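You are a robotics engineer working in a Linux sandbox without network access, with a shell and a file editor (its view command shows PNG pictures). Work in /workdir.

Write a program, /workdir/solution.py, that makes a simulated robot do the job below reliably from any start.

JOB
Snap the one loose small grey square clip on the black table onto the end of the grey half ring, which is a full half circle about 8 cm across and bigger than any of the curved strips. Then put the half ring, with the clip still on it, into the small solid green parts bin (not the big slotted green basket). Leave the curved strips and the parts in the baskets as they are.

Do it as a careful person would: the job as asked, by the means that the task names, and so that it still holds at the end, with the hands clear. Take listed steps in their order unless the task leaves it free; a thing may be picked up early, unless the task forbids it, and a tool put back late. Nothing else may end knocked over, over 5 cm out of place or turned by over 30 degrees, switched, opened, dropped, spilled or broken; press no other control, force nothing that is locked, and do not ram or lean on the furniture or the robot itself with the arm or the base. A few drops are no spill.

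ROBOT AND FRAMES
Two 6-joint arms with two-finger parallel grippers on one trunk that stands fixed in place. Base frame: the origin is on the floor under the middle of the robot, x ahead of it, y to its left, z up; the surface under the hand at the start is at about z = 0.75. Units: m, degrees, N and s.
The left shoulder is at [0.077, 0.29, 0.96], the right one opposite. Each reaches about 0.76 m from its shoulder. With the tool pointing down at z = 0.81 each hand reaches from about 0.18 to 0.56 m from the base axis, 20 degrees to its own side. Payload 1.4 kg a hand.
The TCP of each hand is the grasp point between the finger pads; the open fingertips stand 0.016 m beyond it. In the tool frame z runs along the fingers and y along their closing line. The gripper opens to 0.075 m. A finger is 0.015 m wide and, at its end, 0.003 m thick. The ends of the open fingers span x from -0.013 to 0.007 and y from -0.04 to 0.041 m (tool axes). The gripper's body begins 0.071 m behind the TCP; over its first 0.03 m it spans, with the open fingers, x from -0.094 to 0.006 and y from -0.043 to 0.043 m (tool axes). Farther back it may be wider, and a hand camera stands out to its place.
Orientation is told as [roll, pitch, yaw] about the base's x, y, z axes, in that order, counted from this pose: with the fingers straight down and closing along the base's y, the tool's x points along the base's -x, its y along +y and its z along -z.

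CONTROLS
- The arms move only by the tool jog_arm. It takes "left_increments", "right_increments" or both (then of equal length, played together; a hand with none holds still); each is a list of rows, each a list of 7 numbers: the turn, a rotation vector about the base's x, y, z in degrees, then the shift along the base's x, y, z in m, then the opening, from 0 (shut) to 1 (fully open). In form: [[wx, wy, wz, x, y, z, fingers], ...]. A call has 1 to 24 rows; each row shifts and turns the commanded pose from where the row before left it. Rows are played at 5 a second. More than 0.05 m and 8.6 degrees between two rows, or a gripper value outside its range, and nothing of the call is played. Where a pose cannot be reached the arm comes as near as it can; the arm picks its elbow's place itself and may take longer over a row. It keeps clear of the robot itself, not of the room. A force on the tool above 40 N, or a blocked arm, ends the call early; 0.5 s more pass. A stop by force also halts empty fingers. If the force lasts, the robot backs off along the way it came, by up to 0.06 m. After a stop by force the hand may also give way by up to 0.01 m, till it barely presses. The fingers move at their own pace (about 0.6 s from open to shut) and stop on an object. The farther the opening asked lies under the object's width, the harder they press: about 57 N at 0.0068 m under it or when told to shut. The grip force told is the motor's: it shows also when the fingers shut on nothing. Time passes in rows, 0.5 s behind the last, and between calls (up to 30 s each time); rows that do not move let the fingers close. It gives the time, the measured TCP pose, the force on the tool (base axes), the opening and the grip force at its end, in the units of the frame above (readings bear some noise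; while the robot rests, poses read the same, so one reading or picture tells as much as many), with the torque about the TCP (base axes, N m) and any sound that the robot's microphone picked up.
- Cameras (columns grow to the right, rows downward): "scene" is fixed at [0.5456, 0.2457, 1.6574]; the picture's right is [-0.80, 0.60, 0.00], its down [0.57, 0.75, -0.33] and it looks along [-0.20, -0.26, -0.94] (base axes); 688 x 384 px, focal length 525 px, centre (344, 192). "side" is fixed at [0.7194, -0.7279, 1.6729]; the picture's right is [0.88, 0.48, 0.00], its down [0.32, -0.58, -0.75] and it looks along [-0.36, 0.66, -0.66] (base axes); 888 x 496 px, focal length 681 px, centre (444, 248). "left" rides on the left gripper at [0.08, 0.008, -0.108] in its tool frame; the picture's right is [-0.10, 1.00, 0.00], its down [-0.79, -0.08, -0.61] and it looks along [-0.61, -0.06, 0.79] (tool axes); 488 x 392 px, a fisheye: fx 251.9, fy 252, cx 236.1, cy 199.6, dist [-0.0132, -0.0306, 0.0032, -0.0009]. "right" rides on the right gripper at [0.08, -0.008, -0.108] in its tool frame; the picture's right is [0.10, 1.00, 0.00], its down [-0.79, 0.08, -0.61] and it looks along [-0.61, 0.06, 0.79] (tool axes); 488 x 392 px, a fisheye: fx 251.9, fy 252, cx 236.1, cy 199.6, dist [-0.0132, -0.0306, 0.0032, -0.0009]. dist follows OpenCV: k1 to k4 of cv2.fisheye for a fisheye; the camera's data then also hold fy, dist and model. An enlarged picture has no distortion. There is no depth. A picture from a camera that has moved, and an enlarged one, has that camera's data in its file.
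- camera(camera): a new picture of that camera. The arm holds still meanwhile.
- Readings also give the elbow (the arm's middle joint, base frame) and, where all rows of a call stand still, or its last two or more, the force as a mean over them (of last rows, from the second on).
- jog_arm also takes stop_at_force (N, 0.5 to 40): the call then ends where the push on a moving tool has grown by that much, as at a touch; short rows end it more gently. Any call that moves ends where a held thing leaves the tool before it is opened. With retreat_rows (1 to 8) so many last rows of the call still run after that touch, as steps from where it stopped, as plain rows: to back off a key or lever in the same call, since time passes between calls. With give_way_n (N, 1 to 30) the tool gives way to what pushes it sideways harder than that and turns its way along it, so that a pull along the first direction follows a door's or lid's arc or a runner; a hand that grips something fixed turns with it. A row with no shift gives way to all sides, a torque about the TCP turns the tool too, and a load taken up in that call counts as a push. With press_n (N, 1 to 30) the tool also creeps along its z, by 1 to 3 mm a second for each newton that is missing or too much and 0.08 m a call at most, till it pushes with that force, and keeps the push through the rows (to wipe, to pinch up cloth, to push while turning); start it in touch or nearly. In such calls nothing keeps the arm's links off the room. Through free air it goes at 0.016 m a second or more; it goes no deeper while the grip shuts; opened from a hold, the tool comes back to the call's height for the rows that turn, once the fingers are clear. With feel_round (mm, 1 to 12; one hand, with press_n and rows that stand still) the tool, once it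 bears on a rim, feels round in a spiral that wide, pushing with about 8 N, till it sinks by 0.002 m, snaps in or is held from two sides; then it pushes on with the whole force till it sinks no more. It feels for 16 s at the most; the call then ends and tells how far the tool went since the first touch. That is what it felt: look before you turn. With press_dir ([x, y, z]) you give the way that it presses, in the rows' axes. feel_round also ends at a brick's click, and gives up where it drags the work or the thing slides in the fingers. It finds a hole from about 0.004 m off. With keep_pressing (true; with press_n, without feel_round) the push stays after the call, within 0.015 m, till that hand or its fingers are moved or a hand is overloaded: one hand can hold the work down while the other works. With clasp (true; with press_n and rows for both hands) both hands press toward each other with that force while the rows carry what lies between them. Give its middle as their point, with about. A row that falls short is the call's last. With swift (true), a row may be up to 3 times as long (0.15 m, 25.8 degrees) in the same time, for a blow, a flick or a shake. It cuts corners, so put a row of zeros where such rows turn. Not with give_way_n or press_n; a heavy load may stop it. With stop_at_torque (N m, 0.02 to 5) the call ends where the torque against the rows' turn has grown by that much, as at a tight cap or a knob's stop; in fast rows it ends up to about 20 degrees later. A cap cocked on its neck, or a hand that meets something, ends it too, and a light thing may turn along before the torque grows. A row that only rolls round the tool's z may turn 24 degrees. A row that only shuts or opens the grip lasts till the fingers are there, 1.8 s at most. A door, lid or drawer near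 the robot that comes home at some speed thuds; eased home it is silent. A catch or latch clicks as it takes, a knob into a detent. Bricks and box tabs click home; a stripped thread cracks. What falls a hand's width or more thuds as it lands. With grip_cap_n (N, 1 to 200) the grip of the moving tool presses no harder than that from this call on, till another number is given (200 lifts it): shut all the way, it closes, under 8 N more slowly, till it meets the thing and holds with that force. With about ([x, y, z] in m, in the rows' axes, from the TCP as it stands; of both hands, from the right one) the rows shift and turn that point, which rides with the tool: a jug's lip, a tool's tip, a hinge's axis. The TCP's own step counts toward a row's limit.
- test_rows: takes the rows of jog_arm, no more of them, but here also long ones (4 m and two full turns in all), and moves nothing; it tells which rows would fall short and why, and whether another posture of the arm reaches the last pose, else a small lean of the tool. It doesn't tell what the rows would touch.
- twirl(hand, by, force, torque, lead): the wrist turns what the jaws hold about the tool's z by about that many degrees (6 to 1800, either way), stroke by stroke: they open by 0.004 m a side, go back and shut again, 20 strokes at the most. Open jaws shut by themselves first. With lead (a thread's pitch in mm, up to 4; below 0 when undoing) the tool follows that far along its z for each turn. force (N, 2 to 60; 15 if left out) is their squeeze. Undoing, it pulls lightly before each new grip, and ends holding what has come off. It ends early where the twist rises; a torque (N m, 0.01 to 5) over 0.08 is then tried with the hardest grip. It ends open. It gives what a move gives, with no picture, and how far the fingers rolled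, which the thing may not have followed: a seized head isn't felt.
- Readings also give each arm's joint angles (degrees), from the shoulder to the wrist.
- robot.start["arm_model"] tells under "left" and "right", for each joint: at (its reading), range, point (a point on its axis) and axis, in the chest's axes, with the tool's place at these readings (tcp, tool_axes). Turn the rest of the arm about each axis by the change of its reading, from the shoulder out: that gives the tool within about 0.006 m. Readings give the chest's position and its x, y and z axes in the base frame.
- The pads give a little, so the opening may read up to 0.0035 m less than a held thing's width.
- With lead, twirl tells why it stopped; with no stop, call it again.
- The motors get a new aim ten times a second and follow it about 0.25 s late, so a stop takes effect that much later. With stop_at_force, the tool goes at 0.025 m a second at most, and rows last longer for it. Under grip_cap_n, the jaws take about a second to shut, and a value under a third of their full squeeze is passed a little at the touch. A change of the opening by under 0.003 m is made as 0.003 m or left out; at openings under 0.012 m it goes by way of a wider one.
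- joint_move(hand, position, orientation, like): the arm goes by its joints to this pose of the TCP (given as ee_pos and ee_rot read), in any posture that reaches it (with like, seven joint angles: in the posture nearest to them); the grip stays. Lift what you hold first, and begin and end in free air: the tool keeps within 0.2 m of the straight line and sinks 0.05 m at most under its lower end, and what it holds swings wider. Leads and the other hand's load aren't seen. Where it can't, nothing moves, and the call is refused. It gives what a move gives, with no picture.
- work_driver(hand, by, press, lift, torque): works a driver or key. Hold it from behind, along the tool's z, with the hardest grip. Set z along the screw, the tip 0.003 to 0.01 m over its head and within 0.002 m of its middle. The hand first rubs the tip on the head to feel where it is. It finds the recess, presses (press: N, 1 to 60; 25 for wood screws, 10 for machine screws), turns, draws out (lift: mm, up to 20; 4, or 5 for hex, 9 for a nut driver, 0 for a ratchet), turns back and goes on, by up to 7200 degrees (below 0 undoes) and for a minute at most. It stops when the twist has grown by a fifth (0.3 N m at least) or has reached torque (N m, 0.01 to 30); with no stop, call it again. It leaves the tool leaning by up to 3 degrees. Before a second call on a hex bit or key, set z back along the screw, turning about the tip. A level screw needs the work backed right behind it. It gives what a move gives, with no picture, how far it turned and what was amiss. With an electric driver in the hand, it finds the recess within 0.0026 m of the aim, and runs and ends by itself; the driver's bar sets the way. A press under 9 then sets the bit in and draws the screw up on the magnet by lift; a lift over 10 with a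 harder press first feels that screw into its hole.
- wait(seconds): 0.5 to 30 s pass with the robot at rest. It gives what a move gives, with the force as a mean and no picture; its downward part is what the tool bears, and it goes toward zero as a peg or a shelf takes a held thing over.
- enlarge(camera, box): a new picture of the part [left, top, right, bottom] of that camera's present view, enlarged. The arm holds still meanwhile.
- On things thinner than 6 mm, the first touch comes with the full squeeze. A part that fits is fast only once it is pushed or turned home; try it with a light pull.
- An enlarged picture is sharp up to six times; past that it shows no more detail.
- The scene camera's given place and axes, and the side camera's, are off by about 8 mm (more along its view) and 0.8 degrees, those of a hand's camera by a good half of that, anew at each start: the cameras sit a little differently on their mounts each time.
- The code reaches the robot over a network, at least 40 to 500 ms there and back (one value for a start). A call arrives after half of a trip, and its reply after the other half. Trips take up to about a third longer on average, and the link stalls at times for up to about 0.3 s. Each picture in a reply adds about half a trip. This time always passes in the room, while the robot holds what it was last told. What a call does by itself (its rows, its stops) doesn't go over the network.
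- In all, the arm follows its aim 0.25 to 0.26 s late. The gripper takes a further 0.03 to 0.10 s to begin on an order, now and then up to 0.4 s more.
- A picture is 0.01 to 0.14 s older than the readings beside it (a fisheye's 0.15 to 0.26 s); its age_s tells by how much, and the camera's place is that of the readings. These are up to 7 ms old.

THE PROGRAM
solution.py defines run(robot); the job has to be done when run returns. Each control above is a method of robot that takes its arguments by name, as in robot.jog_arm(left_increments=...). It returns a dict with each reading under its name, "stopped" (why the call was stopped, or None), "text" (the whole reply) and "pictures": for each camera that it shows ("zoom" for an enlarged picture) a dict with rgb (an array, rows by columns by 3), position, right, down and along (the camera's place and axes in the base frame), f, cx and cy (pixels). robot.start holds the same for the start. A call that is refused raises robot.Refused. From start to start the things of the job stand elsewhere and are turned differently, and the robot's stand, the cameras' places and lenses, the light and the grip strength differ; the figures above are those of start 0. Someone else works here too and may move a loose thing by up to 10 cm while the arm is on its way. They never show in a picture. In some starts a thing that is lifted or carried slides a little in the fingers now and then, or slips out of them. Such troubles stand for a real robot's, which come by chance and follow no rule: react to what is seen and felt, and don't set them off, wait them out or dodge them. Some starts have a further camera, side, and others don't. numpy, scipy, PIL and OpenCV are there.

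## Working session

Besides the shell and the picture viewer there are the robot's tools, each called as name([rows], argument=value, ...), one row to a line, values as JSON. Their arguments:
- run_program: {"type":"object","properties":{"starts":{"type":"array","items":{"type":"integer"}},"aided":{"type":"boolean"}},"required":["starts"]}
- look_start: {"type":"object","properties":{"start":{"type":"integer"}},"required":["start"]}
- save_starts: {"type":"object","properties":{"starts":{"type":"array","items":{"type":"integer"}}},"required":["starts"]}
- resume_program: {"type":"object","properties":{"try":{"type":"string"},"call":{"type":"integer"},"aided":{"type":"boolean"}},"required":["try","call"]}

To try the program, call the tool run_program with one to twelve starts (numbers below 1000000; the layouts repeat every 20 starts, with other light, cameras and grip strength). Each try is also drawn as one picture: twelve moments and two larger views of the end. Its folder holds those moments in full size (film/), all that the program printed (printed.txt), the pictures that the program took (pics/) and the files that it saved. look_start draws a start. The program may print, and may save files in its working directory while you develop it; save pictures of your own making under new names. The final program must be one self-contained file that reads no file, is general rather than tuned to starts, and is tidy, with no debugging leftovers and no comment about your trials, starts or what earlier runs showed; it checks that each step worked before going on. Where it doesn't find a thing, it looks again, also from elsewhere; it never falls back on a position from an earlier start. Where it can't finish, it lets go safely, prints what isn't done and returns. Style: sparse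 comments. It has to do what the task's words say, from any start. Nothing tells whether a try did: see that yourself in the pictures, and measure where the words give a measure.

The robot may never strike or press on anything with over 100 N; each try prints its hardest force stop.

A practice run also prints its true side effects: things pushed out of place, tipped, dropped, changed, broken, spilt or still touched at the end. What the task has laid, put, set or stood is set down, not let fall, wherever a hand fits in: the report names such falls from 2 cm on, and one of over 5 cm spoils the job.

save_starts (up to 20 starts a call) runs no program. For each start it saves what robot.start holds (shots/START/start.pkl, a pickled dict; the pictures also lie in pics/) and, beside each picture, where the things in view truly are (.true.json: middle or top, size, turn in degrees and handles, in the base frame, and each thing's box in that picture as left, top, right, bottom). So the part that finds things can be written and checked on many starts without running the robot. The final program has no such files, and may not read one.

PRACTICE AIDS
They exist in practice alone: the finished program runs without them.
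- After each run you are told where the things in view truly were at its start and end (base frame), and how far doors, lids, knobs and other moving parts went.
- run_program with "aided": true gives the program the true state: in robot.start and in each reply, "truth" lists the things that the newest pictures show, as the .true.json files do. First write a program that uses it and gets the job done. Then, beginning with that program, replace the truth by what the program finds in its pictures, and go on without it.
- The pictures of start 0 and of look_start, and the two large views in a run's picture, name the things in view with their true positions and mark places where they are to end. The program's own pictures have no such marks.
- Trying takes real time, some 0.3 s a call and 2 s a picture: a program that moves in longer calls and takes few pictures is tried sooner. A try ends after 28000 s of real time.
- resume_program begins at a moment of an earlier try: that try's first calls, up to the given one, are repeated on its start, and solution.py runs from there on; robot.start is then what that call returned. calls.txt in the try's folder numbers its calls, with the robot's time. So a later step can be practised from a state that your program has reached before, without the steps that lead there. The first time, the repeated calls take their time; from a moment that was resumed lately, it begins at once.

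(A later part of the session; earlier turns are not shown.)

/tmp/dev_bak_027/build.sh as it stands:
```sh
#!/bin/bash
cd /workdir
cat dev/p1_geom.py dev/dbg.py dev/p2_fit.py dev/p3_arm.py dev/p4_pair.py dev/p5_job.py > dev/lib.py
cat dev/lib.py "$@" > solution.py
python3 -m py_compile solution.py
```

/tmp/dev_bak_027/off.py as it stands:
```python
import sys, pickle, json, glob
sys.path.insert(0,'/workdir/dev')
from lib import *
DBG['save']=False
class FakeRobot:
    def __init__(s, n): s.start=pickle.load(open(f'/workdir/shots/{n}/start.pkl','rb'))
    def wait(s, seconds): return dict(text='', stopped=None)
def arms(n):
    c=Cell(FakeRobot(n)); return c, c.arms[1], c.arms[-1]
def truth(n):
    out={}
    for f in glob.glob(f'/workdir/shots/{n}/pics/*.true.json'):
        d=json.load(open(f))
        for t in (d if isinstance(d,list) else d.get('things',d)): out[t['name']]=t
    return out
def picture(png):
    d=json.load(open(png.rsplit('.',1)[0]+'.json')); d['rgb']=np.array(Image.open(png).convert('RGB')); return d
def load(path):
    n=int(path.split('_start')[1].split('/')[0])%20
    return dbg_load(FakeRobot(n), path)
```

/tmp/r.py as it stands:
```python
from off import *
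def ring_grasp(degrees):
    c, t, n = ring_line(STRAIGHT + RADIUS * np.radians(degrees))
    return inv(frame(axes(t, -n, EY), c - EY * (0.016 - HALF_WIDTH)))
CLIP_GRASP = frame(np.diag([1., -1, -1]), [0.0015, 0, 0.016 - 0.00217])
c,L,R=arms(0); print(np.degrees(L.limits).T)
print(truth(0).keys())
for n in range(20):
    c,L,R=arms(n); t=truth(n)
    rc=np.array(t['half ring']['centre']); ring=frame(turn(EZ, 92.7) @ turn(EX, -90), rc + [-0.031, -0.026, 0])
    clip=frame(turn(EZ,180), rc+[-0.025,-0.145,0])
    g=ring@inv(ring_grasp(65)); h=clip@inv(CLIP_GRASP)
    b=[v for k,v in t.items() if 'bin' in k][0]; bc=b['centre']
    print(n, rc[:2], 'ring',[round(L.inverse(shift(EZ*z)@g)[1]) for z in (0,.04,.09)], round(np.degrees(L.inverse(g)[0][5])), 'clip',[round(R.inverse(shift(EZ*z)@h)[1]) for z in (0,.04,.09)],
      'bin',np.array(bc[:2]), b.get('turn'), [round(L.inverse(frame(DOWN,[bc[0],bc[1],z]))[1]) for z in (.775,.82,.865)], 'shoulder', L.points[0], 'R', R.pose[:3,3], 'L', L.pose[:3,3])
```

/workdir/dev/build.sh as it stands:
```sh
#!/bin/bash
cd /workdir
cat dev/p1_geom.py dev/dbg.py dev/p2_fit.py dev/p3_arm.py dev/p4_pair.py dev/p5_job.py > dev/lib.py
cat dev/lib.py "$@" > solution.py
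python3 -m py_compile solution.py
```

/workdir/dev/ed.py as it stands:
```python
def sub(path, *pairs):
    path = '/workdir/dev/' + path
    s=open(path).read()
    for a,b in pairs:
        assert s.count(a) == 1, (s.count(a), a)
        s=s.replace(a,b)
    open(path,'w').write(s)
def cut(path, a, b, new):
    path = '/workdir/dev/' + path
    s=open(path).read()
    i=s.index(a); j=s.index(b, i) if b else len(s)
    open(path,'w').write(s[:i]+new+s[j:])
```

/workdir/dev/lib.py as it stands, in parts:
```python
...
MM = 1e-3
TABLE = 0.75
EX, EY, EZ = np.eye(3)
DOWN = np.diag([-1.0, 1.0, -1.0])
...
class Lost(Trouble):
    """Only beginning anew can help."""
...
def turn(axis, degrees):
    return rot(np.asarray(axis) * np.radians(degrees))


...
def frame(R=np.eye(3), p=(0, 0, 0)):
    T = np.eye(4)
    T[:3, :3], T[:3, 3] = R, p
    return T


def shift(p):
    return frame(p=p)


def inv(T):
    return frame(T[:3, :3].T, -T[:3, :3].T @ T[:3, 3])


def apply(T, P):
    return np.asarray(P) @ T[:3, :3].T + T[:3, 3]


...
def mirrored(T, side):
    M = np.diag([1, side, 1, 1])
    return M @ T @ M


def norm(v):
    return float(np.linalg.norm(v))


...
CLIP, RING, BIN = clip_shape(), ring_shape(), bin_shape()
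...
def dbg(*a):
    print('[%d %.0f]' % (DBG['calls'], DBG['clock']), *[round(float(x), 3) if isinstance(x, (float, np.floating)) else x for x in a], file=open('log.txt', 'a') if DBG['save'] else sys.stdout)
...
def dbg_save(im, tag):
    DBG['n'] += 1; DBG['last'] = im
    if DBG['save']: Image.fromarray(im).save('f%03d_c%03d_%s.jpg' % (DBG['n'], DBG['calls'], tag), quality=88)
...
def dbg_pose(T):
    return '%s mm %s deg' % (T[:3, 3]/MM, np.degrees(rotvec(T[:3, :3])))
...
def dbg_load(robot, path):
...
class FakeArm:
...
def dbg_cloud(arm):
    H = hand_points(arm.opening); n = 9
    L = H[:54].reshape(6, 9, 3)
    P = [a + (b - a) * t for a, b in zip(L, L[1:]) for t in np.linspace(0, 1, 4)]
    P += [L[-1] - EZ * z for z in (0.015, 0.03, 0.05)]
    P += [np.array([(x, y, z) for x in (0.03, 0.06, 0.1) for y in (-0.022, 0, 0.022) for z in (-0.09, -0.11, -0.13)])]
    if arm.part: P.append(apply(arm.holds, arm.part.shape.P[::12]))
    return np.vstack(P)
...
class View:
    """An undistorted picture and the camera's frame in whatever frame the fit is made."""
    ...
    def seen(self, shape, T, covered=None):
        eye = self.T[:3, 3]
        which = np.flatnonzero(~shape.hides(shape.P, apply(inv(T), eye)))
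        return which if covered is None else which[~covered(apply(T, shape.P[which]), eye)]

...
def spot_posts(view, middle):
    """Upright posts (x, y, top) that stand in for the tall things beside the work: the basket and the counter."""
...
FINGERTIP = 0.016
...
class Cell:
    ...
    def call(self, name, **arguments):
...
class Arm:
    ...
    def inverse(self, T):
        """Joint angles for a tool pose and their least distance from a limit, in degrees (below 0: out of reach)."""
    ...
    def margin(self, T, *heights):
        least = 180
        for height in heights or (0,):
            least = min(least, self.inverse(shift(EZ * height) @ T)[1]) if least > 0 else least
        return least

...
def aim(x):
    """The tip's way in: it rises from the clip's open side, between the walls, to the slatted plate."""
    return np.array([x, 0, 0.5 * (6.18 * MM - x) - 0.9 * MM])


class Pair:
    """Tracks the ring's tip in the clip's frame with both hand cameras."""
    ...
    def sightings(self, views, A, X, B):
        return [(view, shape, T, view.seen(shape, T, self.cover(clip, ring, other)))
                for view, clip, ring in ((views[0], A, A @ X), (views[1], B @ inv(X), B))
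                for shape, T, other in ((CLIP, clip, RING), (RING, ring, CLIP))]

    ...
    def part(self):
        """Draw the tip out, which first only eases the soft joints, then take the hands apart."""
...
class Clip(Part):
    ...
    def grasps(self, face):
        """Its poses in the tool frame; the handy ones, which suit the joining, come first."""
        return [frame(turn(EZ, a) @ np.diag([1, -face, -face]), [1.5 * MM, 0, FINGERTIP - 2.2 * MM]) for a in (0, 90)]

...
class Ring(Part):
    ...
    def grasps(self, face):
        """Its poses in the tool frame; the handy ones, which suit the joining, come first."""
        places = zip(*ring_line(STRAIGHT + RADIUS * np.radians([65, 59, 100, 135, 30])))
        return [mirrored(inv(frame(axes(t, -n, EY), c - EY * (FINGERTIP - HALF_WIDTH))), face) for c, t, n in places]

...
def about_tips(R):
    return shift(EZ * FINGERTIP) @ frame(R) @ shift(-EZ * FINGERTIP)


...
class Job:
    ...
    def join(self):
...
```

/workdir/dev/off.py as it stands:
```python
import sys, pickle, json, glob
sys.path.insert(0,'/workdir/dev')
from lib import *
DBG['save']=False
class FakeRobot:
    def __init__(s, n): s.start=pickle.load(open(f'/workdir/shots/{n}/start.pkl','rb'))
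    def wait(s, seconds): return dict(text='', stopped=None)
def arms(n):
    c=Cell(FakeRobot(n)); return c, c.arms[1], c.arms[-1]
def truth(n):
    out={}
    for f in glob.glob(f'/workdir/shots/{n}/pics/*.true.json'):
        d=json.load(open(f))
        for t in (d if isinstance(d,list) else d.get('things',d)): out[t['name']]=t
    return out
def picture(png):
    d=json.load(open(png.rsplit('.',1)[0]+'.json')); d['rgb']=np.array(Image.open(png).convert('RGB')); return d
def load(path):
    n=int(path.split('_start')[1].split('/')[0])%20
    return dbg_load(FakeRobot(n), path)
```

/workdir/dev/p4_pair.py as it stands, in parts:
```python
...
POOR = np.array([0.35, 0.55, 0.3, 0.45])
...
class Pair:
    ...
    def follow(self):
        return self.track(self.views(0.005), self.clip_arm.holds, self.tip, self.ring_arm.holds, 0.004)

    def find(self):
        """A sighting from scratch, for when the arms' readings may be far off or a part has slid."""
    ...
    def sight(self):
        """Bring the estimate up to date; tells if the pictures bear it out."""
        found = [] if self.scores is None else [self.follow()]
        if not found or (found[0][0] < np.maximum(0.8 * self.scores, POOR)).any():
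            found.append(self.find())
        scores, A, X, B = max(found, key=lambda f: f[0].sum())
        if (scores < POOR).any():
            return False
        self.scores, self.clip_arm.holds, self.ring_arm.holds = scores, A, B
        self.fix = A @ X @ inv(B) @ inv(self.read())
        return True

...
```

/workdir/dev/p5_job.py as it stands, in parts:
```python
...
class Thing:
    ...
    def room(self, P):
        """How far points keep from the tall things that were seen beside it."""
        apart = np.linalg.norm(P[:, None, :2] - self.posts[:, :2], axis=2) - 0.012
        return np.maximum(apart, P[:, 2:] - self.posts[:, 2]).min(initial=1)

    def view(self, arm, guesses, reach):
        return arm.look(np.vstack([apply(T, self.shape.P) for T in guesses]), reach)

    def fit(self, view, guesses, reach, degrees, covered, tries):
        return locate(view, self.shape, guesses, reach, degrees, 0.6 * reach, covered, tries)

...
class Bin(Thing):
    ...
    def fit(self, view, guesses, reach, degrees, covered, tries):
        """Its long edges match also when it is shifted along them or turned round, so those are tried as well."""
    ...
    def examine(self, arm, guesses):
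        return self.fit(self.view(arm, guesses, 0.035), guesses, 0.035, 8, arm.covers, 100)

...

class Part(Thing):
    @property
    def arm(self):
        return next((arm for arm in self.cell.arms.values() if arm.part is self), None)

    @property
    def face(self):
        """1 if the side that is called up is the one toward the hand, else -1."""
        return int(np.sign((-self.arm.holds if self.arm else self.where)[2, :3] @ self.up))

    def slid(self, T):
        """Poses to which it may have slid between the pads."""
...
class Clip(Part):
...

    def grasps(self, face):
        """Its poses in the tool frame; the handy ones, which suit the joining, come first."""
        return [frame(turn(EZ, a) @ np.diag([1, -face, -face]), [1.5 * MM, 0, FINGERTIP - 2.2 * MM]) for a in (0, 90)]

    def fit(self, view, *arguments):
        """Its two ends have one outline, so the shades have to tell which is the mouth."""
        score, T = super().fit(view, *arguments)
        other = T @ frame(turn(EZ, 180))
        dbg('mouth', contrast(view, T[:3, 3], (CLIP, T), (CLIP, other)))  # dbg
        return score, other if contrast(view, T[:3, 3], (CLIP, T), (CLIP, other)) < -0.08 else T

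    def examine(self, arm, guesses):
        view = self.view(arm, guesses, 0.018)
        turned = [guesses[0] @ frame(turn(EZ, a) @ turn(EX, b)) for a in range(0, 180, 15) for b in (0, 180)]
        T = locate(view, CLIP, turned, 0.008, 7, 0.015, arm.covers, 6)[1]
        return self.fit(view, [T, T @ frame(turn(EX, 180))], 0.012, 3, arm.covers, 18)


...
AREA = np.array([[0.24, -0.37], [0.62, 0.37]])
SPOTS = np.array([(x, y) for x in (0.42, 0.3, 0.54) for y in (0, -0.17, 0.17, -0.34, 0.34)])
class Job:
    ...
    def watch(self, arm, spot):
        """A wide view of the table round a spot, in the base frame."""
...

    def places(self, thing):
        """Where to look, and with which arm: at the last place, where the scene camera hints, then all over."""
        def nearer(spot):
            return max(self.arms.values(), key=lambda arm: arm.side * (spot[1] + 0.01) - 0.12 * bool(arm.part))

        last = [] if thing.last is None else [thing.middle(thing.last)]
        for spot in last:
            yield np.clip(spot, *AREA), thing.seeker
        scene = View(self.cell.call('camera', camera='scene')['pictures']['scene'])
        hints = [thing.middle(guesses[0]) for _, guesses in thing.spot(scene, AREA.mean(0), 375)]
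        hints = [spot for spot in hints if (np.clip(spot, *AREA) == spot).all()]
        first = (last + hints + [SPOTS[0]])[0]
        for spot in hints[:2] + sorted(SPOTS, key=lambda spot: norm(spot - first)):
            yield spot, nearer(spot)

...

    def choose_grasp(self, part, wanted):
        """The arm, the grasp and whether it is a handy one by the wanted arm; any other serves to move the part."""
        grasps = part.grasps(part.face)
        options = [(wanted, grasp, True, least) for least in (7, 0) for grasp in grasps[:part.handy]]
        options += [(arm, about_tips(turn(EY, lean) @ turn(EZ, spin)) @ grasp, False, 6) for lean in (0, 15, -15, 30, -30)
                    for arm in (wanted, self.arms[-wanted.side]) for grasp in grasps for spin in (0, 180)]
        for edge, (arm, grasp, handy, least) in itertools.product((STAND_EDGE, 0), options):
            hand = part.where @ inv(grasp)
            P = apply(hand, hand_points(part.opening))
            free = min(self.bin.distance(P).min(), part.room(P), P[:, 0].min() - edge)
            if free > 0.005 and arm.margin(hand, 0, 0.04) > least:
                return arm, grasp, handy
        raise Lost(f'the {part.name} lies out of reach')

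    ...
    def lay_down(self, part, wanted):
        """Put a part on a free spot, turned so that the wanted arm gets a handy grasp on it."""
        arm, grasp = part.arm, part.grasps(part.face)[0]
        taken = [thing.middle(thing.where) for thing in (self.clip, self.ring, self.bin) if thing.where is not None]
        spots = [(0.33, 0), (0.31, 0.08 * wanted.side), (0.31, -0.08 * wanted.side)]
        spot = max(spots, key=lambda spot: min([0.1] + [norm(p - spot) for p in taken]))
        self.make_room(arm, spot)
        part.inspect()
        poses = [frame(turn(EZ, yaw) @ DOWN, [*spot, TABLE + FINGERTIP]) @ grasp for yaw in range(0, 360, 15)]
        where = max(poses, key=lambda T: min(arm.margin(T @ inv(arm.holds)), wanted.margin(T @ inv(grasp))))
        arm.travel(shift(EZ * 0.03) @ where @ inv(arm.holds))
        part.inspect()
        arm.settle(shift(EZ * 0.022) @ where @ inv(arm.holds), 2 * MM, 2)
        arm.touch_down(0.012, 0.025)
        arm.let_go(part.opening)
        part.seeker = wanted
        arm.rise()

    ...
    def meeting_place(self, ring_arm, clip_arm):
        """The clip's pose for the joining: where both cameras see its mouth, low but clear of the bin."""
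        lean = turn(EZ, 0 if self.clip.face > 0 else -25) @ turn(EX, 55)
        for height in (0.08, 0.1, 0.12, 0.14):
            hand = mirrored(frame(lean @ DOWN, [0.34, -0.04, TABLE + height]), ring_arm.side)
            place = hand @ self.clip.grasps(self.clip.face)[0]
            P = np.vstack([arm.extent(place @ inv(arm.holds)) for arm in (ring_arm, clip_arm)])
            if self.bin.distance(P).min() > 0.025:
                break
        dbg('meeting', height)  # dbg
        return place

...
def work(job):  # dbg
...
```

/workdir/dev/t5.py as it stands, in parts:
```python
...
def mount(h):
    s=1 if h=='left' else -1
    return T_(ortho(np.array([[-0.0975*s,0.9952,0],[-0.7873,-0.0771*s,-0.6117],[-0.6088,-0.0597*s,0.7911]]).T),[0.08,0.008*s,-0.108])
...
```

```bash
cd /workdir/dev; python3 - <<'E'
from ed import *
cut('p5_job.py', '    def places(self, thing):', '    def choose_grasp(', '''    def nearer(self, spot):
        return max(self.arms.values(), key=lambda arm: arm.side * (spot[1] + 0.01) - 0.12 * bool(arm.part))

    def places(self, thing):
        """Where to look, and with which arm: at the last place, where the scene camera hints, then all over."""
        last = [] if thing.last is None else [thing.middle(thing.last)]
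        for spot in last:
            yield np.clip(spot, *AREA), thing.seeker
        scene = View(self.cell.call('camera', camera='scene')['pictures']['scene'])
        hints = [thing.middle(guesses[0]) for _, guesses in thing.spot(scene, AREA.mean(0), 375)]
        hints = [spot for spot in hints if (np.clip(spot, *AREA) == spot).all()]
        first = (last + hints + [SPOTS[0]])[0]
        for spot in hints[:2] + sorted(SPOTS, key=lambda spot: norm(spot - first)):
            yield spot, self.nearer(spot)

    def scan(self, thing, arm, spot):
        """Look for a thing round a spot; tells if it was found."""
        view, thing.where = self.watch(arm, spot), None
        dbg_save(view.rgb, 'wide')  # dbg
        candidates = [guesses for likeness, guesses in thing.spot(view, spot, 190) if likeness > thing.likely]
        if thing.last is not None and thing.last[2, 3] < TABLE + 0.03 and norm(thing.middle(thing.last) - spot) < 0.1:
            candidates.append([thing.last])
        for guesses in candidates:
            middle = thing.middle(guesses[0])
            if norm(middle - np.clip(middle, *AREA)) > 0.05:
                continue
            score, T = thing.examine(arm, [inv(arm.pose) @ guess for guess in guesses])
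            T = arm.pose @ T
            dbg('search', thing.name, len(candidates), score, dbg_pose(T))  # dbg
            if score > thing.sure + 0.05 and abs(T[2, 3] - TABLE) < 0.045 and abs(T[2, :3] @ thing.up) > 0.8:
                eye, level = view.T[:3, 3], TABLE + thing.level
                T[:3, 3] = eye + (T[:3, 3] - eye) * (level - eye[2]) / (T[2, 3] - eye[2])
                thing.where, thing.posts = T, spot_posts(view, thing.middle(T))
                dbg('posts', len(thing.posts), thing.room(T[None, :3, 3]), 'off', norm(thing.middle(T) - spot))  # dbg
                return True
        return False

    def search(self, thing):
        """Find a thing and tell by which arm. What shows at the picture's edge gets a second look from above it."""
        for spot, arm in self.places(thing):
            if self.scan(thing, arm, spot):
                found = np.clip(thing.middle(thing.where), *AREA)
                if norm(found - spot) < 0.07:
                    return arm
                if self.scan(thing, self.nearer(found), found):
                    return self.nearer(found)
        raise Lost(f'the {thing.name} cannot be found')

''')
E
./build.sh; cat r.py; cd ..; grep -v "sight\|mouth\|held\|posts" runs/050_start10/log.txt | cut -c1-170 | sed -n 12,75p
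```

```text
def run(robot):
    for k in (0,):
        r = robot.jog_arm(right_increments=[[0] * 6 + [k]] * 5)
        print(r['clock'], r['right_ee_pos'], r['right_ee_rot'], r['right_opening'], r['right_finger_force'], r['right_contact_force'])
[77 121] CLEAR ['left'] 3 hands 26@2 (34..26) table 39 bin 122 [array([0.26, 0.04, 0.84])] [array([ 0.26, -0.01,  0.83])]
[85 127] pair [0.72 0.95 0.38 0.74] X [33.42 -5.71  4.09] mm [-4.02 -0.9   3.82] deg 
[85 127] pair [0.73 0.02 0.45 0.75] X [21.06  8.15 15.36] mm [ 2.48 -8.53 12.5 ] deg 
[85 127] pair [0.72 0.94 0.31 0.74] X [34.71 -5.65  5.34] mm [-0.29 -7.31  3.12] deg SLID [2.57 0.39]
[91 136] pair [0.67 0.95 0.52 0.68] X [23.67  2.7  -9.17] mm [-0.54  0.39 -0.55] deg 
[97 142] pair [0.67 0.96 0.52 0.64] X [14.32  1.15 -3.39] mm [-0.18  2.69 -0.19] deg 
[97 142] TROUBLE injected: lose clip [ 0.34 -0.04  0.83]
[99 149] CLEAR ['left'] 7 hands 4@0 (4..66) table 33 bin 102 [array([ 0.29, -0.  ,  0.81])] [array([0.29, 0.05, 0.88])]
[101 154] TROUBLE the clip slipped out of the fingers
[109 166] search clip 1 0.858 [356.18  -4.51 758.82] mm [-176.82  -10.83   -1.37] deg
[124 189] touch 12.0 [10.8 12.6 15.9 18.  20.9 21.3 21.4]
[132 202] clip on -0.343
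[132 202] search ring 2 0.895 [354.39 112.29 761.99] mm [ -34.95  108.04 -101.84] deg
[156 236] touch 8.501 [ 2.3  4.9  6.5  8.3 10.8 10.8 11. ]
[157 236] at [-0.44 -2.6  -1.34] mm [ 0.73 -0.21 -0.18] deg
[175 265] touch 12.0 [10.9 13.2 16.1 18.3 21.6 22.2 22.2]
[182 277] search clip 3 0.781 [324.93  -6.85 758.16] mm [  68.11 -165.87    0.77] deg
[199 305] touch 13.313 [13.9 13.8 13.9]
[200 305] at [ 0.22 -0.34  1.35] mm [0.06 0.2  0.17] deg
[222 339] touch 10.188 [ 7.9 11.8 12.2 12.3]
[223 339] at [-0.77  1.81 -1.43] mm [-0.08 -0.11 -0.06] deg
[227 345] meeting 0.08
[238 360] pair [0.55 0.86 0.51 0.82] X [36.23 -0.22 17.31] mm [ 1.13  4.19 -1.26] deg 
[238 360] pair [0.55 0.29 0.5  0.82] X [36.27 -0.01 16.94] mm [-0.24  5.51 -2.7 ] deg 
[238 360] pair [0.55 0.36 0.01 0.82] X [33.22 -1.42  4.28] mm [-2.63  1.86  1.41] deg 
[243 368] pair [0.59 0.81 0.41 0.81] X [23.15  0.62 -6.85] mm [-0.27  0.77 -0.11] deg 
[247 368] pair [0.59 0.81 0.32 0.83] X [23.08  1.02 -7.61] mm [1.54 1.39 0.66] deg 
[247 368] pair [0.38 0.19 0.   0.79] X [  7.08   1.66 -17.58] mm [-36.33  58.7   12.67] deg 
[247 368] pair [0.58 0.79 0.3  0.83] X [21.11  0.87 -5.45] mm [0.4  1.77 0.91] deg 
[252 377] pair [0.56 0.79 0.31 0.8 ] X [15.11  0.79 -7.55] mm [0.06 4.47 0.1 ] deg SLID [2.8  0.16]
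[256 377] pair [0.55 0.8  0.25 0.85] X [ 3.23 -1.03 -2.9 ] mm [ 2.14 -5.88  0.13] deg 
[256 377] pair [0.32 0.14 0.34 0.82] X [ 30.19 -12.68 -18.15] mm [ 2.75 -5.94  3.81] deg 
[256 377] pair [0.57 0.77 0.32 0.81] X [15.1   0.82 -7.18] mm [0.61 3.61 0.3 ] deg 
[259 386] pair [0.56 0.72 0.28 0.76] X [ 8.09 -1.28 -2.29] mm [-0.99  1.97 -0.04] deg 
[263 386] pair [0.55 0.71 0.31 0.8 ] X [ 8.23 -1.28 -2.33] mm [-0.12  1.49  0.9 ] deg 
[263 386] pair [0.43 0.18 0.31 0.8 ] X [-31.2  -29.53  -5.12] mm [-17.18  -0.9   -2.42] deg SLID [4.23 0.08]
[263 386] pair [0.55 0.71 0.28 0.81] X [ 8.22 -1.28 -2.32] mm [-0.08  1.38  0.83] deg 
[266 394] pair [0.55 0.73 0.3  0.77] X [ 9.4  -0.27 -2.52] mm [-0.99  4.51  0.33] deg SLID [3.02 0.1 ]
[269 398] pair [0.61 0.62 0.28 0.76] X [ 8.58 -0.02 -3.33] mm [-0.35  0.26 -1.38] deg SLID [2.32 0.07]
[273 398] pair [0.6  0.7  0.19 0.81] X [ 8.25 -0.62 -3.72] mm [-0.82 -0.23 -0.3 ] deg 
[273 398] pair [0.36 0.13 0.6  0.8 ] X [ 23.73 -43.46  -0.52] mm [-32.58 -10.52  -2.04] deg SLID [5.62 0.15]
[273 398] pair [0.6  0.66 0.2  0.8 ] X [ 8.4  -0.05 -3.27] mm [-0.51  0.15 -1.45] deg SLID [2.37 0.15]
[274 406] CLEAR ['right'] 7 hands 18@0 (18..48) table 79 bin 147 [array([0.27, 0.01, 0.84])] [array([ 0.29, -0.03,  0.91])]
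[276 410] TROUBLE the ring's tip and the clip cannot be made out
[276 410] meeting 0.08
[290 425] pair [0.53 0.72 0.27 0.82] X [33.52  7.42 26.51] mm [-3.9   0.52 -4.88] deg SLID [4.46 0.11]
[290 425] pair [0.57 0.94 0.39 0.81] X [37.73  0.24 21.15] mm [ 3.74  3.24 -0.88] deg 
[290 425] pair [0.57 0.05 0.28 0.81] X [23.32 13.08 31.1 ] mm [-4.76 -1.83 -4.37] deg SLID [2.8  0.06]
[296 434] pair [0.57 0.78 0.35 0.8 ] X [21.85 -1.28 -9.79] mm [ 0.64  1.05 -0.11] deg 
[302 440] pair [0.6  0.75 0.37 0.79] X [12.65  1.22 -5.07] mm [-1.35  1.89  1.33] deg 
[305 444] pair [0.55 0.43 0.26 0.79] X [11.2  -2.45 -8.65] mm [-0.1   2.99 -1.24] deg 
[309 444] pair [0.55 0.68 0.22 0.82] X [11.38 -2.68 -8.9 ] mm [-0.66  0.89 -0.79] deg 
[309 444] pair [0.51 0.09 0.42 0.81] X [  7.53 -31.77   1.25] mm [-38.09  -4.58 -14.74] deg 
[309 444] pair [0.5  0.59 0.27 0.84] X [ 5.3  -2.52 -3.82] mm [-0.17 -3.68 -1.2 ] deg 
[310 451] CLEAR ['right'] 7 hands 19@0 (19..49) table 87 bin 144 [array([0.27, 0.02, 0.86])] [array([ 0.3 , -0.02,  0.92])]
[312 455] TROUBLE the ring's tip and the clip cannot be made out
[312 455] meeting 0.08
[324 468] pair [0.55 0.77 0.48 0.83] X [34.87  1.04 23.64] mm [ 2.3   1.66 -0.32] deg 
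[324 468] pair [0.54 0.78 0.23 0.82] X [38.36  2.66 22.51] mm [ 0.37  5.83 -1.61] deg SLID [2.72 0.13]
[324 468] pair [0.54 0.59 0.19 0.83] X [33.67  1.   21.78] mm [ 0.7   4.24 -0.32] deg SLID [2.97 0.07]
[327 474] pair [0.55 0.77 0.38 0.81] X [ 24.34  -1.46 -10.49] mm [0.98 2.87 1.16] deg 
[331 474] pair [0.58 0.79 0.31 0.82] X [ 22.95  -1.66 -11.31] mm [0.3  6.97 0.46] deg 
[331 474] pair [0.42 0.25 0.13 0.83] X [ 36.57 -21.11 -17.23] mm [-23.8    1.2   13.18] deg SLID [3.47 0.07]
[331 474] pair [0.56 0.75 0.31 0.83] X [ 23.91  -1.82 -10.88] mm [0.85 3.33 0.17] deg 
```

```bash
cd /workdir/dev; cat > t28.py <<'E'
from off import *
from scipy.spatial import cKDTree
cell,L,R=arms(10)
ring,clip=Ring(cell),Clip(cell)
class V(View):
    def __init__(s,T): s.T=T
def cloud(op,part=None):
    class A: pass
    a=A(); a.opening=op; a.part=None
    return dbg_cloud(a)
for face in (1,-1):
  for spin in (0,180):
    for lean in (0,15,-15,25,-25,32):
      if face>0 and (lean or spin): continue
      for g in (0,):
        ra,ca=(L,R) if face>0 else (R,L)
        A=about_tips(turn(EY,lean)@turn(EZ,spin))@clip.grasps(face)[0]; B=ring.grasps(1)[g]
        p=Pair(FakeArm(B,0.002),FakeArm(A,0.0133)); out=[]
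        for x in (0.032,0.014,0.009,0.0,-0.004):
            X=shift([x,0,0.008]) if x>0.03 else shift(aim(x)*[1,1,x>0.005])
            s=p.sightings([V(ca.mount),V(ra.mount)],A,X,B)
            full=[len(v.seen(sh,T)) for v,sh,T,w in s]
            near=np.linalg.norm(RING.P,axis=1)<0.02
            d=cKDTree(apply(inv(A),cloud(0.0133))).query(np.vstack([apply(X@inv(B),cloud(0.002)),apply(X,RING.P[~near])]))[0].min()
            out.append('%2.0f %2.0f %2.0f d%2.0f'%(100*len(s[0][3])/full[0], 100*near[s[1][3]].sum()/near.sum(),100*len(s[2][3])/full[2],d/MM))
        print(face,spin,'%3d'%lean,' | '.join(out), 'cam', apply(inv(A),ca.mount[:3,3])/MM)
E
python3 t28.py
```

```text
1 0   0 86 70 93 d46 | 86 70 93 d29 | 86 70 87 d24 | 85 44 76 d15 | 83 32 69 d11 cam [ 78.48   7.52 121.56]
-1 0   0 85 47 60 d39 | 52 48 37 d21 | 50 47 36 d16 | 38 35 22 d 7 | 36 35  8 d 3 cam [  79.29    8.15 -121.62]
-1 0  15 54 48 47 d22 | 49 47 27 d 2 | 41 46 24 d 3 | 34 36 12 d 4 | 34 33  3 d 4 cam [108.58   8.15 -96.49]
-1 0 -15 86 63 66 d47 | 86 47 46 d29 | 61 47 45 d24 | 40 35 31 d15 | 38 36 14 d11 cam [  44.49    8.15 -138.31]
-1 0  25 55 47 35 d 9 | 39 45 17 d 4 | 37 45 12 d 4 | 32 38  6 d 4 | 31 32  0 d 4 cam [124.05   8.15 -75.88]
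-1 0 -25 87 80 70 d48 | 87 70 48 d30 | 87 65 48 d24 | 74 39 34 d15 | 52 41 17 d11 cam [  19.39    8.15 -144.16]
-1 0  32 54 47 22 d 1 | 33 45 11 d 4 | 32 45  3 d 4 | 28 38  0 d 3 | 28 31  0 d 4 cam [132.63   8.15 -59.99]
-1 180   0 80 80 29 d 3 | 80 80 13 d 4 | 80 80  7 d 4 | 75 48  0 d 4 | 69 55  0 d 4 cam [ -82.29   -8.15 -121.62]
-1 180  15 79 80 52 d18 | 79 80 30 d 4 | 79 80 27 d 4 | 76 46 13 d 4 | 71 48  3 d 4 cam [-111.58   -8.15  -96.49]
-1 180 -15 80 80  0 d 3 | 80 80  0 d 4 | 80 80  0 d 1 | 74 51  0 d 2 | 70 64  0 d 1 cam [ -47.49   -8.15 -138.31]
-1 180  25 78 80 61 d30 | 78 80 36 d10 | 78 80 35 d 6 | 77 52 22 d 3 | 73 39  7 d 4 cam [-127.05   -8.15  -75.88]
-1 180 -25 81 80  0 d 4 | 81 80  0 d 2 | 81 80  0 d 2 | 74 51  0 d 2 | 70 64  0 d 2 cam [ -22.39   -8.15 -144.16]
-1 180  32 77 80 66 d39 | 77 80 41 d19 | 77 80 40 d15 | 74 52 26 d 6 | 73 34  9 d 2 cam [-135.63   -8.15  -59.99]
```

```bash
cd /workdir/dev; python3 - <<'E'
from ed import *
cut('p5_job.py', '''    def grasps(self, face):
        """Its poses in the tool frame; the handy ones, which suit the joining, come first."""
        return [frame(turn(EZ, a) @ np.diag''', '    def fit(self, view, *arguments):', '''    def grasps(self, face):
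        """Face down, the ring will curl toward the clip's hand, which therefore leans back from the mouth."""
        flat = [frame(turn(EZ, a) @ np.diag([1, -face, -face]), [1.5 * MM, 0, FINGERTIP - 2.2 * MM]) for a in (0, 90)]
        leaning = frame(turn(EY, -25), [-8 * MM, 0, FINGERTIP]) @ shift([3 * MM, 0, -2.2 * MM])
        return flat if face > 0 else [leaning] + flat

''')
sub('p5_job.py', ('''        arm, grasp = part.arm, part.grasps(part.face)[0]
''','''        arm, (grasp, flat) = part.arm, part.grasps(part.face)[:2]
'''), ('''TABLE + FINGERTIP]) @ grasp for yaw''','''TABLE + FINGERTIP]) @ flat for yaw'''),
('''class Part(Thing):
''','''class Part(Thing):
    """grasps gives its poses in the tool frame; the first ones, as many as handy tells, suit the joining."""

'''),
('''        """Its poses in the tool frame; the handy ones, which suit the joining, come first."""
''',''))
E
./build.sh; cat > t29.py <<'E'
from off import *
from scipy.spatial import cKDTree
cell,L,R=arms(10)
ring,clip=Ring(cell),Clip(cell)
class V(View):
    def __init__(s,T): s.T=T
def cloud(op):
    class A: pass
    a=A(); a.opening=op; a.part=None
    return dbg_cloud(a)
face=-1
A=clip.grasps(face)[0]; B=ring.grasps(1)[0]; ra,ca=R,L
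p=Pair(FakeArm(B,0.002),FakeArm(A,0.0133)); out=[]
for x in (0.032,0.014,0.009,0.0,-0.004):
    X=shift([x,0,0.008]) if x>0.03 else shift(aim(x)*[1,1,x>0.005])
    s=p.sightings([V(ca.mount),V(ra.mount)],A,X,B)
    full=[len(v.seen(sh,T)) for v,sh,T,w in s]
    near=np.linalg.norm(RING.P,axis=1)<0.02
    d=cKDTree(apply(inv(A),cloud(0.0133))).query(np.vstack([apply(X@inv(B),cloud(0.002)),apply(X,RING.P[~near])]))[0].min()
    out.append('%2.0f %2.0f %2.0f d%2.0f'%(100*len(s[0][3])/full[0], 100*near[s[1][3]].sum()/near.sum(),100*len(s[2][3])/full[2],d/MM))
print(out)
res=[]
for yaw in range(-45,31,10):
  for roll in (35,45,55,65):
    for pitch in (-30,-15,0,15):
        lean=turn(EZ,yaw)@turn(EX,roll)@turn(EY,pitch); m=[]
        for h in (0.08,0.14):
            hand=mirrored(frame(lean@DOWN,[0.34,-0.04,TABLE+h]),ra.side); place=hand@A
            for X in (shift([0.04,0,0]),shift([0,0,0])):
                m+=[ca.margin(hand),ra.margin(place@X@inv(B))]
            if h==0.08: low=min(apply(hand,cloud(0.013))[:,2].min(),apply(place@inv(B),cloud(0.002))[:,2].min())-TABLE; 
        res.append((min(m),yaw,roll,pitch,np.round(m),round(low/MM),place[:3,0].round(2)))
for r in sorted(res,key=lambda r:-r[0])[:10]: print(r)
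print([r for r in res if r[1:4] in ((-25,55,0),(-25,55,15),(-25,55,-15),(-25,55,-30),(5,55,0))])
A=clip.grasps(1)[0]; hand=frame(turn(EX,55)@DOWN,[0.34,-0.04,TABLE+0.08]); print(R.margin(hand), L.margin(hand@A@inv(B)), np.degrees(R.inverse(hand)[0]), np.degrees(L.inverse(hand@A@inv(B))[0]), np.degrees(L.limits).T)
E
python3 t29.py
```

```text
['81 80 48 d43', '81 64 28 d24', '81 60 22 d18', '55 35 14 d10', '41 36  5 d 7']
(np.float64(43.38976027527708), -15, 45, 0, array([43., 45., 43., 45., 48., 45., 48., 45.]), 60, array([-0.8 , -0.52, -0.3 ]))
(np.float64(43.221314416608685), -25, 45, 15, array([47., 43., 47., 43., 47., 43., 47., 43.]), 61, array([-0.84, -0.53, -0.12]))
(np.float64(40.644062235915634), -5, 55, 0, array([41., 41., 41., 42., 41., 41., 41., 42.]), 63, array([-0.87, -0.42, -0.24]))
(np.float64(40.21223104402408), -25, 55, 15, array([40., 53., 40., 53., 40., 47., 40., 42.]), 62, array([-0.83, -0.55, -0.1 ]))
(np.float64(39.53499569855415), -5, 35, -15, array([43., 40., 43., 40., 49., 40., 49., 40.]), 42, array([-0.73, -0.43, -0.53]))
(np.float64(38.93585131610798), -5, 45, 0, array([50., 39., 50., 42., 50., 40., 50., 42.]), 60, array([-0.88, -0.38, -0.3 ]))
(np.float64(38.604585646679666), 5, 55, -15, array([39., 40., 39., 46., 42., 44., 42., 46.]), 58, array([-0.81, -0.46, -0.37]))
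(np.float64(38.572712250501766), -15, 45, 15, array([43., 39., 43., 40., 43., 39., 43., 40.]), 61, array([-0.92, -0.37, -0.12]))
(np.float64(37.3006875405045), -15, 55, 0, array([37., 52., 37., 55., 40., 55., 40., 52.]), 63, array([-0.79, -0.57, -0.24]))
(np.float64(36.7938653671502), -25, 45, 0, array([37., 43., 37., 43., 41., 43., 41., 43.]), 60, array([-0.7 , -0.65, -0.3 ]))
[(np.float64(16.187914458355287), -25, 55, -30, array([16., 53., 16., 49., 19., 42., 19., 38.]), 54, array([-0.24, -0.85, -0.47])), (np.float64(21.091883185513154), -25, 55, -15, array([21., 53., 21., 50., 24., 44., 24., 39.]), 58, array([-0.47, -0.8 , -0.37])), (np.float64(30.126175531713297), -25, 55, 0, array([30., 53., 30., 52., 33., 46., 33., 41.]), 63, array([-0.68, -0.7 , -0.24])), (np.float64(40.21223104402408), -25, 55, 15, array([40., 53., 40., 53., 40., 47., 40., 42.]), 62, array([-0.83, -0.55, -0.1 ])), (np.float64(26.469364367440054), 5, 55, 0, array([36., 26., 36., 29., 36., 26., 36., 29.]), 63, array([-0.93, -0.27, -0.24]))]
38.07596434746905 55.56487304341707 [ 20.91  30.57 124.1   -1.69  40.08  33.67] [ 43.7   22.65 119.44  12.09  65.5  -15.6 ] [[-148.  -88.    2.  -88.    2. -118.]
 [ 173.  118.  175.   88.  178.  118.]]
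```

```bash
cd /workdir/dev; cat > t30.py <<'E'
from off import *
from scipy.spatial import cKDTree
cell,L,R=arms(10)
ring,clip=Ring(cell),Clip(cell)
class V(View):
    def __init__(s,T): s.T=T
def cloud(op):
    class A: pass
    a=A(); a.opening=op; a.part=None
    return dbg_cloud(a)
ra,ca=R,L
for lean,off,g in itertools.product((15,20,25),(6,8,10),(0,4)):
    A=frame(turn(EY, -lean), [-8 * MM, 0, FINGERTIP]) @ shift([off * MM, 0, -2.2 * MM]); B=ring.grasps(1)[g]
    p=Pair(FakeArm(B,0.002),FakeArm(A,0.0133)); out=[]
    for x in (0.032,0.014,0.009,0.0,-0.004):
        X=shift([x,0,0.008]) if x>0.03 else shift(aim(x)*[1,1,x>0.005])
        s=p.sightings([V(ca.mount),V(ra.mount)],A,X,B)
        full=[len(v.seen(sh,T)) for v,sh,T,w in s]
        near=np.linalg.norm(RING.P,axis=1)<0.02
        d=cKDTree(apply(inv(A),cloud(0.0133))).query(np.vstack([apply(X@inv(B),cloud(0.002)),apply(X,RING.P[~near])]))[0].min()
        out.append('%2.0f %2.0f %2.0f d%2.0f'%(100*len(s[0][3])/full[0], 100*near[s[1][3]].sum()/near.sum(),100*len(s[2][3])/full[2],d/MM))
    print(lean,off,g,out)
E
python3 t30.py; ls ../runs/050_start10/*pair* | sed -n '5p;9p'; ls ../runs/050_start10/state*; python3 - <<'E'
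from PIL import Image
import glob
fs=sorted(glob.glob('/workdir/runs/050_start10/*pair*'))
a,b=[Image.open(fs[i]).crop((976,0,976+488,976)) for i in (4,15)]
W=Image.new('RGB',(976,976)); W.paste(a,(0,0)); W.paste(b,(488,0)); W.resize((800,800)).save('/tmp/m.png')
E
```

```text
15 6 0 ['81 60 53 d44', '70 47 32 d26', '53 47 26 d21', '36 35 17 d12', '34 35  8 d 8']
15 6 4 ['81 60  5 d32', '70 47  0 d17', '53 47  0 d13', '36 35  0 d 6', '34 35  0 d 4']
15 8 0 ['85 62 63 d46', '81 47 40 d28', '60 47 37 d23', '39 35 23 d14', '37 35 10 d10']
15 8 4 ['85 62  6 d33', '81 47  0 d19', '60 47  0 d15', '39 35  0 d 8', '37 35  0 d 5']
15 10 0 ['87 64 70 d48', '87 47 47 d30', '63 47 46 d25', '40 35 33 d16', '38 36 14 d12']
15 10 4 ['87 64  7 d35', '87 47  0 d20', '63 47  0 d16', '40 35  0 d 9', '38 36  0 d 6']
20 6 0 ['81 71 59 d45', '81 55 35 d26', '81 51 30 d21', '39 35 18 d12', '34 36  9 d 9']
20 6 4 ['81 68  6 d32', '81 55  0 d18', '81 51  0 d14', '39 35  0 d 6', '34 36  0 d 3']
20 8 0 ['86 80 68 d47', '86 57 43 d28', '86 53 41 d23', '46 35 27 d14', '37 36 11 d10']
20 8 4 ['86 77  7 d34', '86 57  0 d19', '86 53  0 d15', '46 35  0 d 8', '37 36  0 d 4']
20 10 0 ['88 80 74 d49', '88 59 48 d30', '88 55 49 d25', '51 35 35 d16', '38 36 16 d12']
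20 10 4 ['88 77  8 d35', '88 59  0 d21', '88 55  0 d17', '51 35  0 d 9', '38 36  0 d 6']
25 6 0 ['82 80 65 d46', '82 66 38 d26', '82 62 36 d21', '61 37 22 d13', '47 41 10 d 9']
25 6 4 ['82 77  7 d33', '82 66  0 d18', '82 62  0 d14', '61 37  0 d 6', '47 41  0 d 3']
25 8 0 ['86 80 74 d48', '86 69 47 d28', '86 64 47 d23', '69 39 32 d15', '51 41 15 d11']
25 8 4 ['86 77  8 d34', '86 67  0 d20', '86 64  0 d15', '69 39  0 d 8', '51 41  0 d 5']
25 10 0 ['88 80 79 d49', '88 70 52 d30', '88 66 54 d25', '76 40 40 d17', '55 41 20 d13']
25 10 4 ['88 77  8 d36', '88 67  0 d21', '88 66  0 d17', '76 40  0 d10', '55 41  0 d 6']
../runs/050_start10/f037_c097_pair.jpg
../runs/050_start10/f077_c243_pair.jpg
../runs/050_start10/state126.pkl
../runs/050_start10/state161.pkl
../runs/050_start10/state177.pkl
../runs/050_start10/state204.pkl
../runs/050_start10/state227.pkl
../runs/050_start10/state232.pkl
../runs/050_start10/state256.pkl
../runs/050_start10/state281.pkl
../runs/050_start10/state302.pkl
../runs/050_start10/state317.pkl
../runs/050_start10/state336.pkl
../runs/050_start10/state376.pkl
../runs/050_start10/state401.pkl
../runs/050_start10/state453.pkl
../runs/050_start10/state46.pkl
../runs/050_start10/state476.pkl
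../runs/050_start10/state511.pkl
../runs/050_start10/state532.pkl
../runs/050_start10/state633.pkl
../runs/050_start10/state640.pkl
../runs/050_start10/state656.pkl
../runs/050_start10/state687.pkl
../runs/050_start10/state700.pkl
../runs/050_start10/state708.pkl
../runs/050_start10/state72.pkl
../runs/050_start10/state76.pkl
../runs/050_start10/state97.pkl
```

View /tmp/m.png

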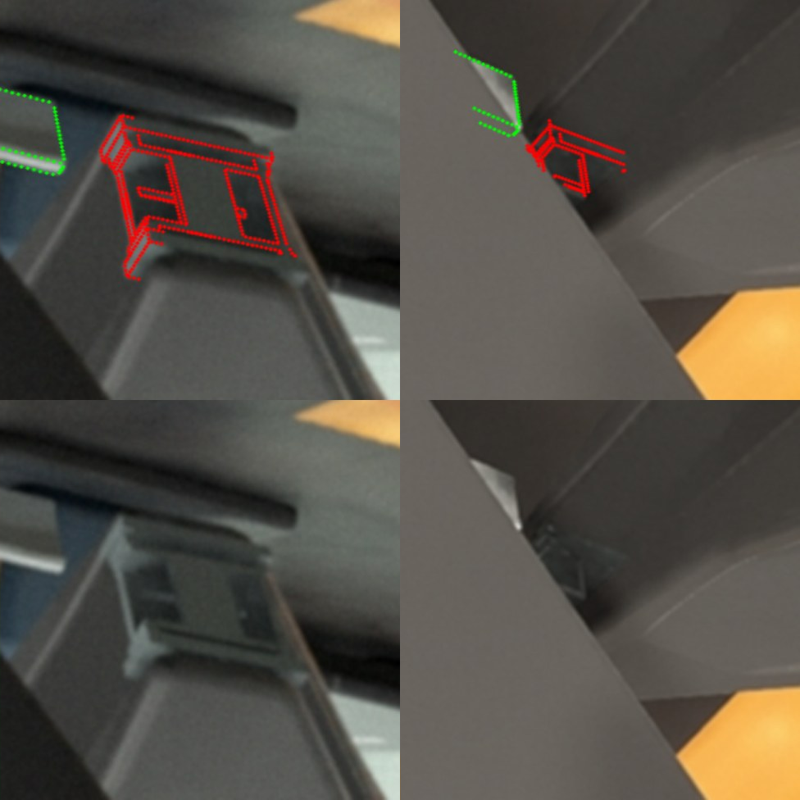

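```bash
cd /workdir/dev; python3 - <<'E'
from ed import *
sub('p5_job.py', ('shift([3 * MM, 0, -2.2 * MM])','shift([8 * MM, 0, -2.2 * MM])'), ('0 if self.clip.face > 0 else -25','0 if self.clip.face > 0 else -15'))
sub('p4_pair.py', ('''        found = [] if self.scores is None else [self.follow()]
        if not found or (found[0][0] < np.maximum(0.8 * self.scores, POOR)).any():
            found.append(self.find())
        scores, A, X, B = max(found, key=lambda f: f[0].sum())
        if (scores < POOR).any():
            return False
''','''        # Face down, the clip shows the ring's camera too little of itself to judge by.
        counts = np.array([1, 1, self.clip_arm.part.face > 0, 1])
        found = [] if self.scores is None else [self.follow()]
        if not found or (found[0][0] < counts * np.maximum(0.8 * self.scores, POOR)).any():
            found.append(self.find())
        scores, A, X, B = max(found, key=lambda f: f[0].sum())
        if (scores < counts * POOR).any():
            return False
'''))
E
sed -n '122,131p' ../runs/050_start10/calls.txt | cut -c1-100; head -3 ../runs/050_start10/calls.txt; cat > r.py <<'E'


def run(robot):
    job, pair = dbg_load(robot, '050_start10/state126.pkl')
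    work(job)
E
./build.sh dev/r.py; grep -n "TROUBLE\|search" ../runs/050_start19/log.txt | cut -c1-130| head -24; ls ../runs/050_start19/state* ../runs/047_start7/state* | xargs -n1 basename | tr '\n' ' '
```

```text
122 186.0 s jog_arm
123 187.0 s jog_arm
124 188.0 s jog_arm
125 189.2 s jog_arm
126 191.3 s jog_arm
127 193.3 s jog_arm
128 196.7 s jog_arm
129 197.7 s jog_arm
130 200.8 s jog_arm
131 201.9 s jog_arm
1 1.2 s wait
2 3.5 s jog_arm
3 3.8 s enlarge
3:[12 15] search bin 2 0.739 [481.35 270.11 749.06] mm [  4.13   0.38 -86.19] deg
6:[19 27] search clip 2 0.887 [ 376.24 -173.59  755.21] mm [ -1.61   1.37 179.18] deg
9:[24 36] search ring 2 0.705 [441.25 -31.41 751.45] mm [54.89 87.16 86.15] deg
26:[68 92] search clip 2 0.81 [313.41  74.72 754.8 ] mm [ -3.85  -7.86 148.23] deg
29:[72 102] TROUBLE the ring is no longer where it was
31:[76 106] search ring 2 0.915 [372.04 -51.31 757.08] mm [-69.71 -70.66  70.71] deg
54:[135 189] TROUBLE injected: lose clip [ 0.34 -0.04  0.83]
59:[140 200] TROUBLE the clip slipped out of the fingers
61:[148 210] search clip 1 0.856 [398.69  31.01 756.11] mm [ 96.61 150.63  -0.25] deg
67:[172 246] search ring 2 0.889 [338.23 -33.93 755.2 ] mm [-64.96  74.04 -76.41] deg
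102:[243 333] TROUBLE the ring's tip and the clip cannot be made out
117:[270 365] TROUBLE the ring's tip and the clip cannot be made out
132:[294 394] TROUBLE the ring's tip and the clip cannot be made out
147:[319 424] TROUBLE the ring's tip and the clip cannot be made out
162:[344 454] TROUBLE the ring's tip and the clip cannot be made out
177:[370 484] TROUBLE the ring's tip and the clip cannot be made out
192:[396 514] TROUBLE the ring's tip and the clip cannot be made out
207:[423 545] TROUBLE the ring's tip and the clip cannot be made out
227:[454 580] TROUBLE the ring's tip and the clip cannot be made out
242:[481 611] TROUBLE the ring's tip and the clip cannot be made out
257:[507 641] TROUBLE the ring's tip and the clip cannot be made out
272:[533 671] TROUBLE the ring's tip and the clip cannot be made out
287:[559 702] TROUBLE the ring's tip and the clip cannot be made out
302:[583 730] TROUBLE the ring's tip and the clip cannot be made out
state115.pkl state119.pkl state145.pkl state169.pkl state175.pkl state190.pkl state220.pkl state266.pkl state291.pkl state296.pkl state321.pkl state341.pkl state385.pkl state392.pkl state413.pkl state443.pkl state45.pkl state464.pkl state474.pkl state77.pkl state100.pkl state130.pkl state135.pkl state166.pkl state195.pkl state221.pkl state226.pkl state248.pkl state275.pkl state299.pkl state324.pkl state350.pkl state376.pkl state402.pkl state429.pkl state459.pkl state46.pkl state487.pkl state513.pkl state538.pkl state565.pkl state588.pkl state612.pkl state62.pkl 
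```

resume_program(try="050_start10", call=127)

```text
start 10: the program ran to its end; ended at 498 s after 213 calls; force stops 0; side effects: none; picture: runs/051_start10/film.png
truly, at the start (base frame, m): half ring middle [0.402, -0.025, 0.754], turned -103.0 degrees; green spare bin middle [0.492, 0.285, 0.787], turned 97.0 degrees; grey clip middle [0.377, -0.17, 0.752], turned -90.0 degrees; counter key middle [0.429, -0.29, 0.808], slid to -0.0 (shut 0.0, open 0.006); tally counter middle [0.425, -0.29, 0.773], turned -90.0 degrees; reset knob middle [0.427, -0.319, 0.78], turned to -0.0 degrees (shut 0.0, open 360.0)
truly, at the end (base frame, m): half ring middle [0.492, 0.299, 0.759], turned 43.0 degrees; green spare bin middle [0.492, 0.285, 0.787], turned 97.0 degrees; counter key middle [0.429, -0.29, 0.808], slid to -0.0 (shut 0.0, open 0.006); tally counter middle [0.425, -0.29, 0.773], turned -90.0 degrees; reset knob middle [0.427, -0.319, 0.78], turned to -0.0 degrees (shut 0.0, open 360.0); grey clip middle [0.526, 0.316, 0.762], turned 64.0 degrees; parts scale tare button middle [0.414, -0.523, 0.769], slid to -0.0 (shut 0.0, open 0.002); parts scale middle [0.5, -0.468, 0.759], turned -90.0 degrees; small screwdriver middle [0.666, -0.235, 0.757], turned -140.0 degrees
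truly, parts that move: counter key slides from 0 (shut) to 6 (open) mm: -0 at the start, -0 to -0 on the way, -0 at the end; reset knob turns from 0 (shut) to 360 (open) degrees: -0 at the start, -0 to -0 on the way, -0 at the end; parts scale tare button slides from 0 (shut) to 2 (open) mm: -0 at the start, -0 to -0 on the way, -0 at the end
Done: the half ring lies in the bin with the clip on its end.
```

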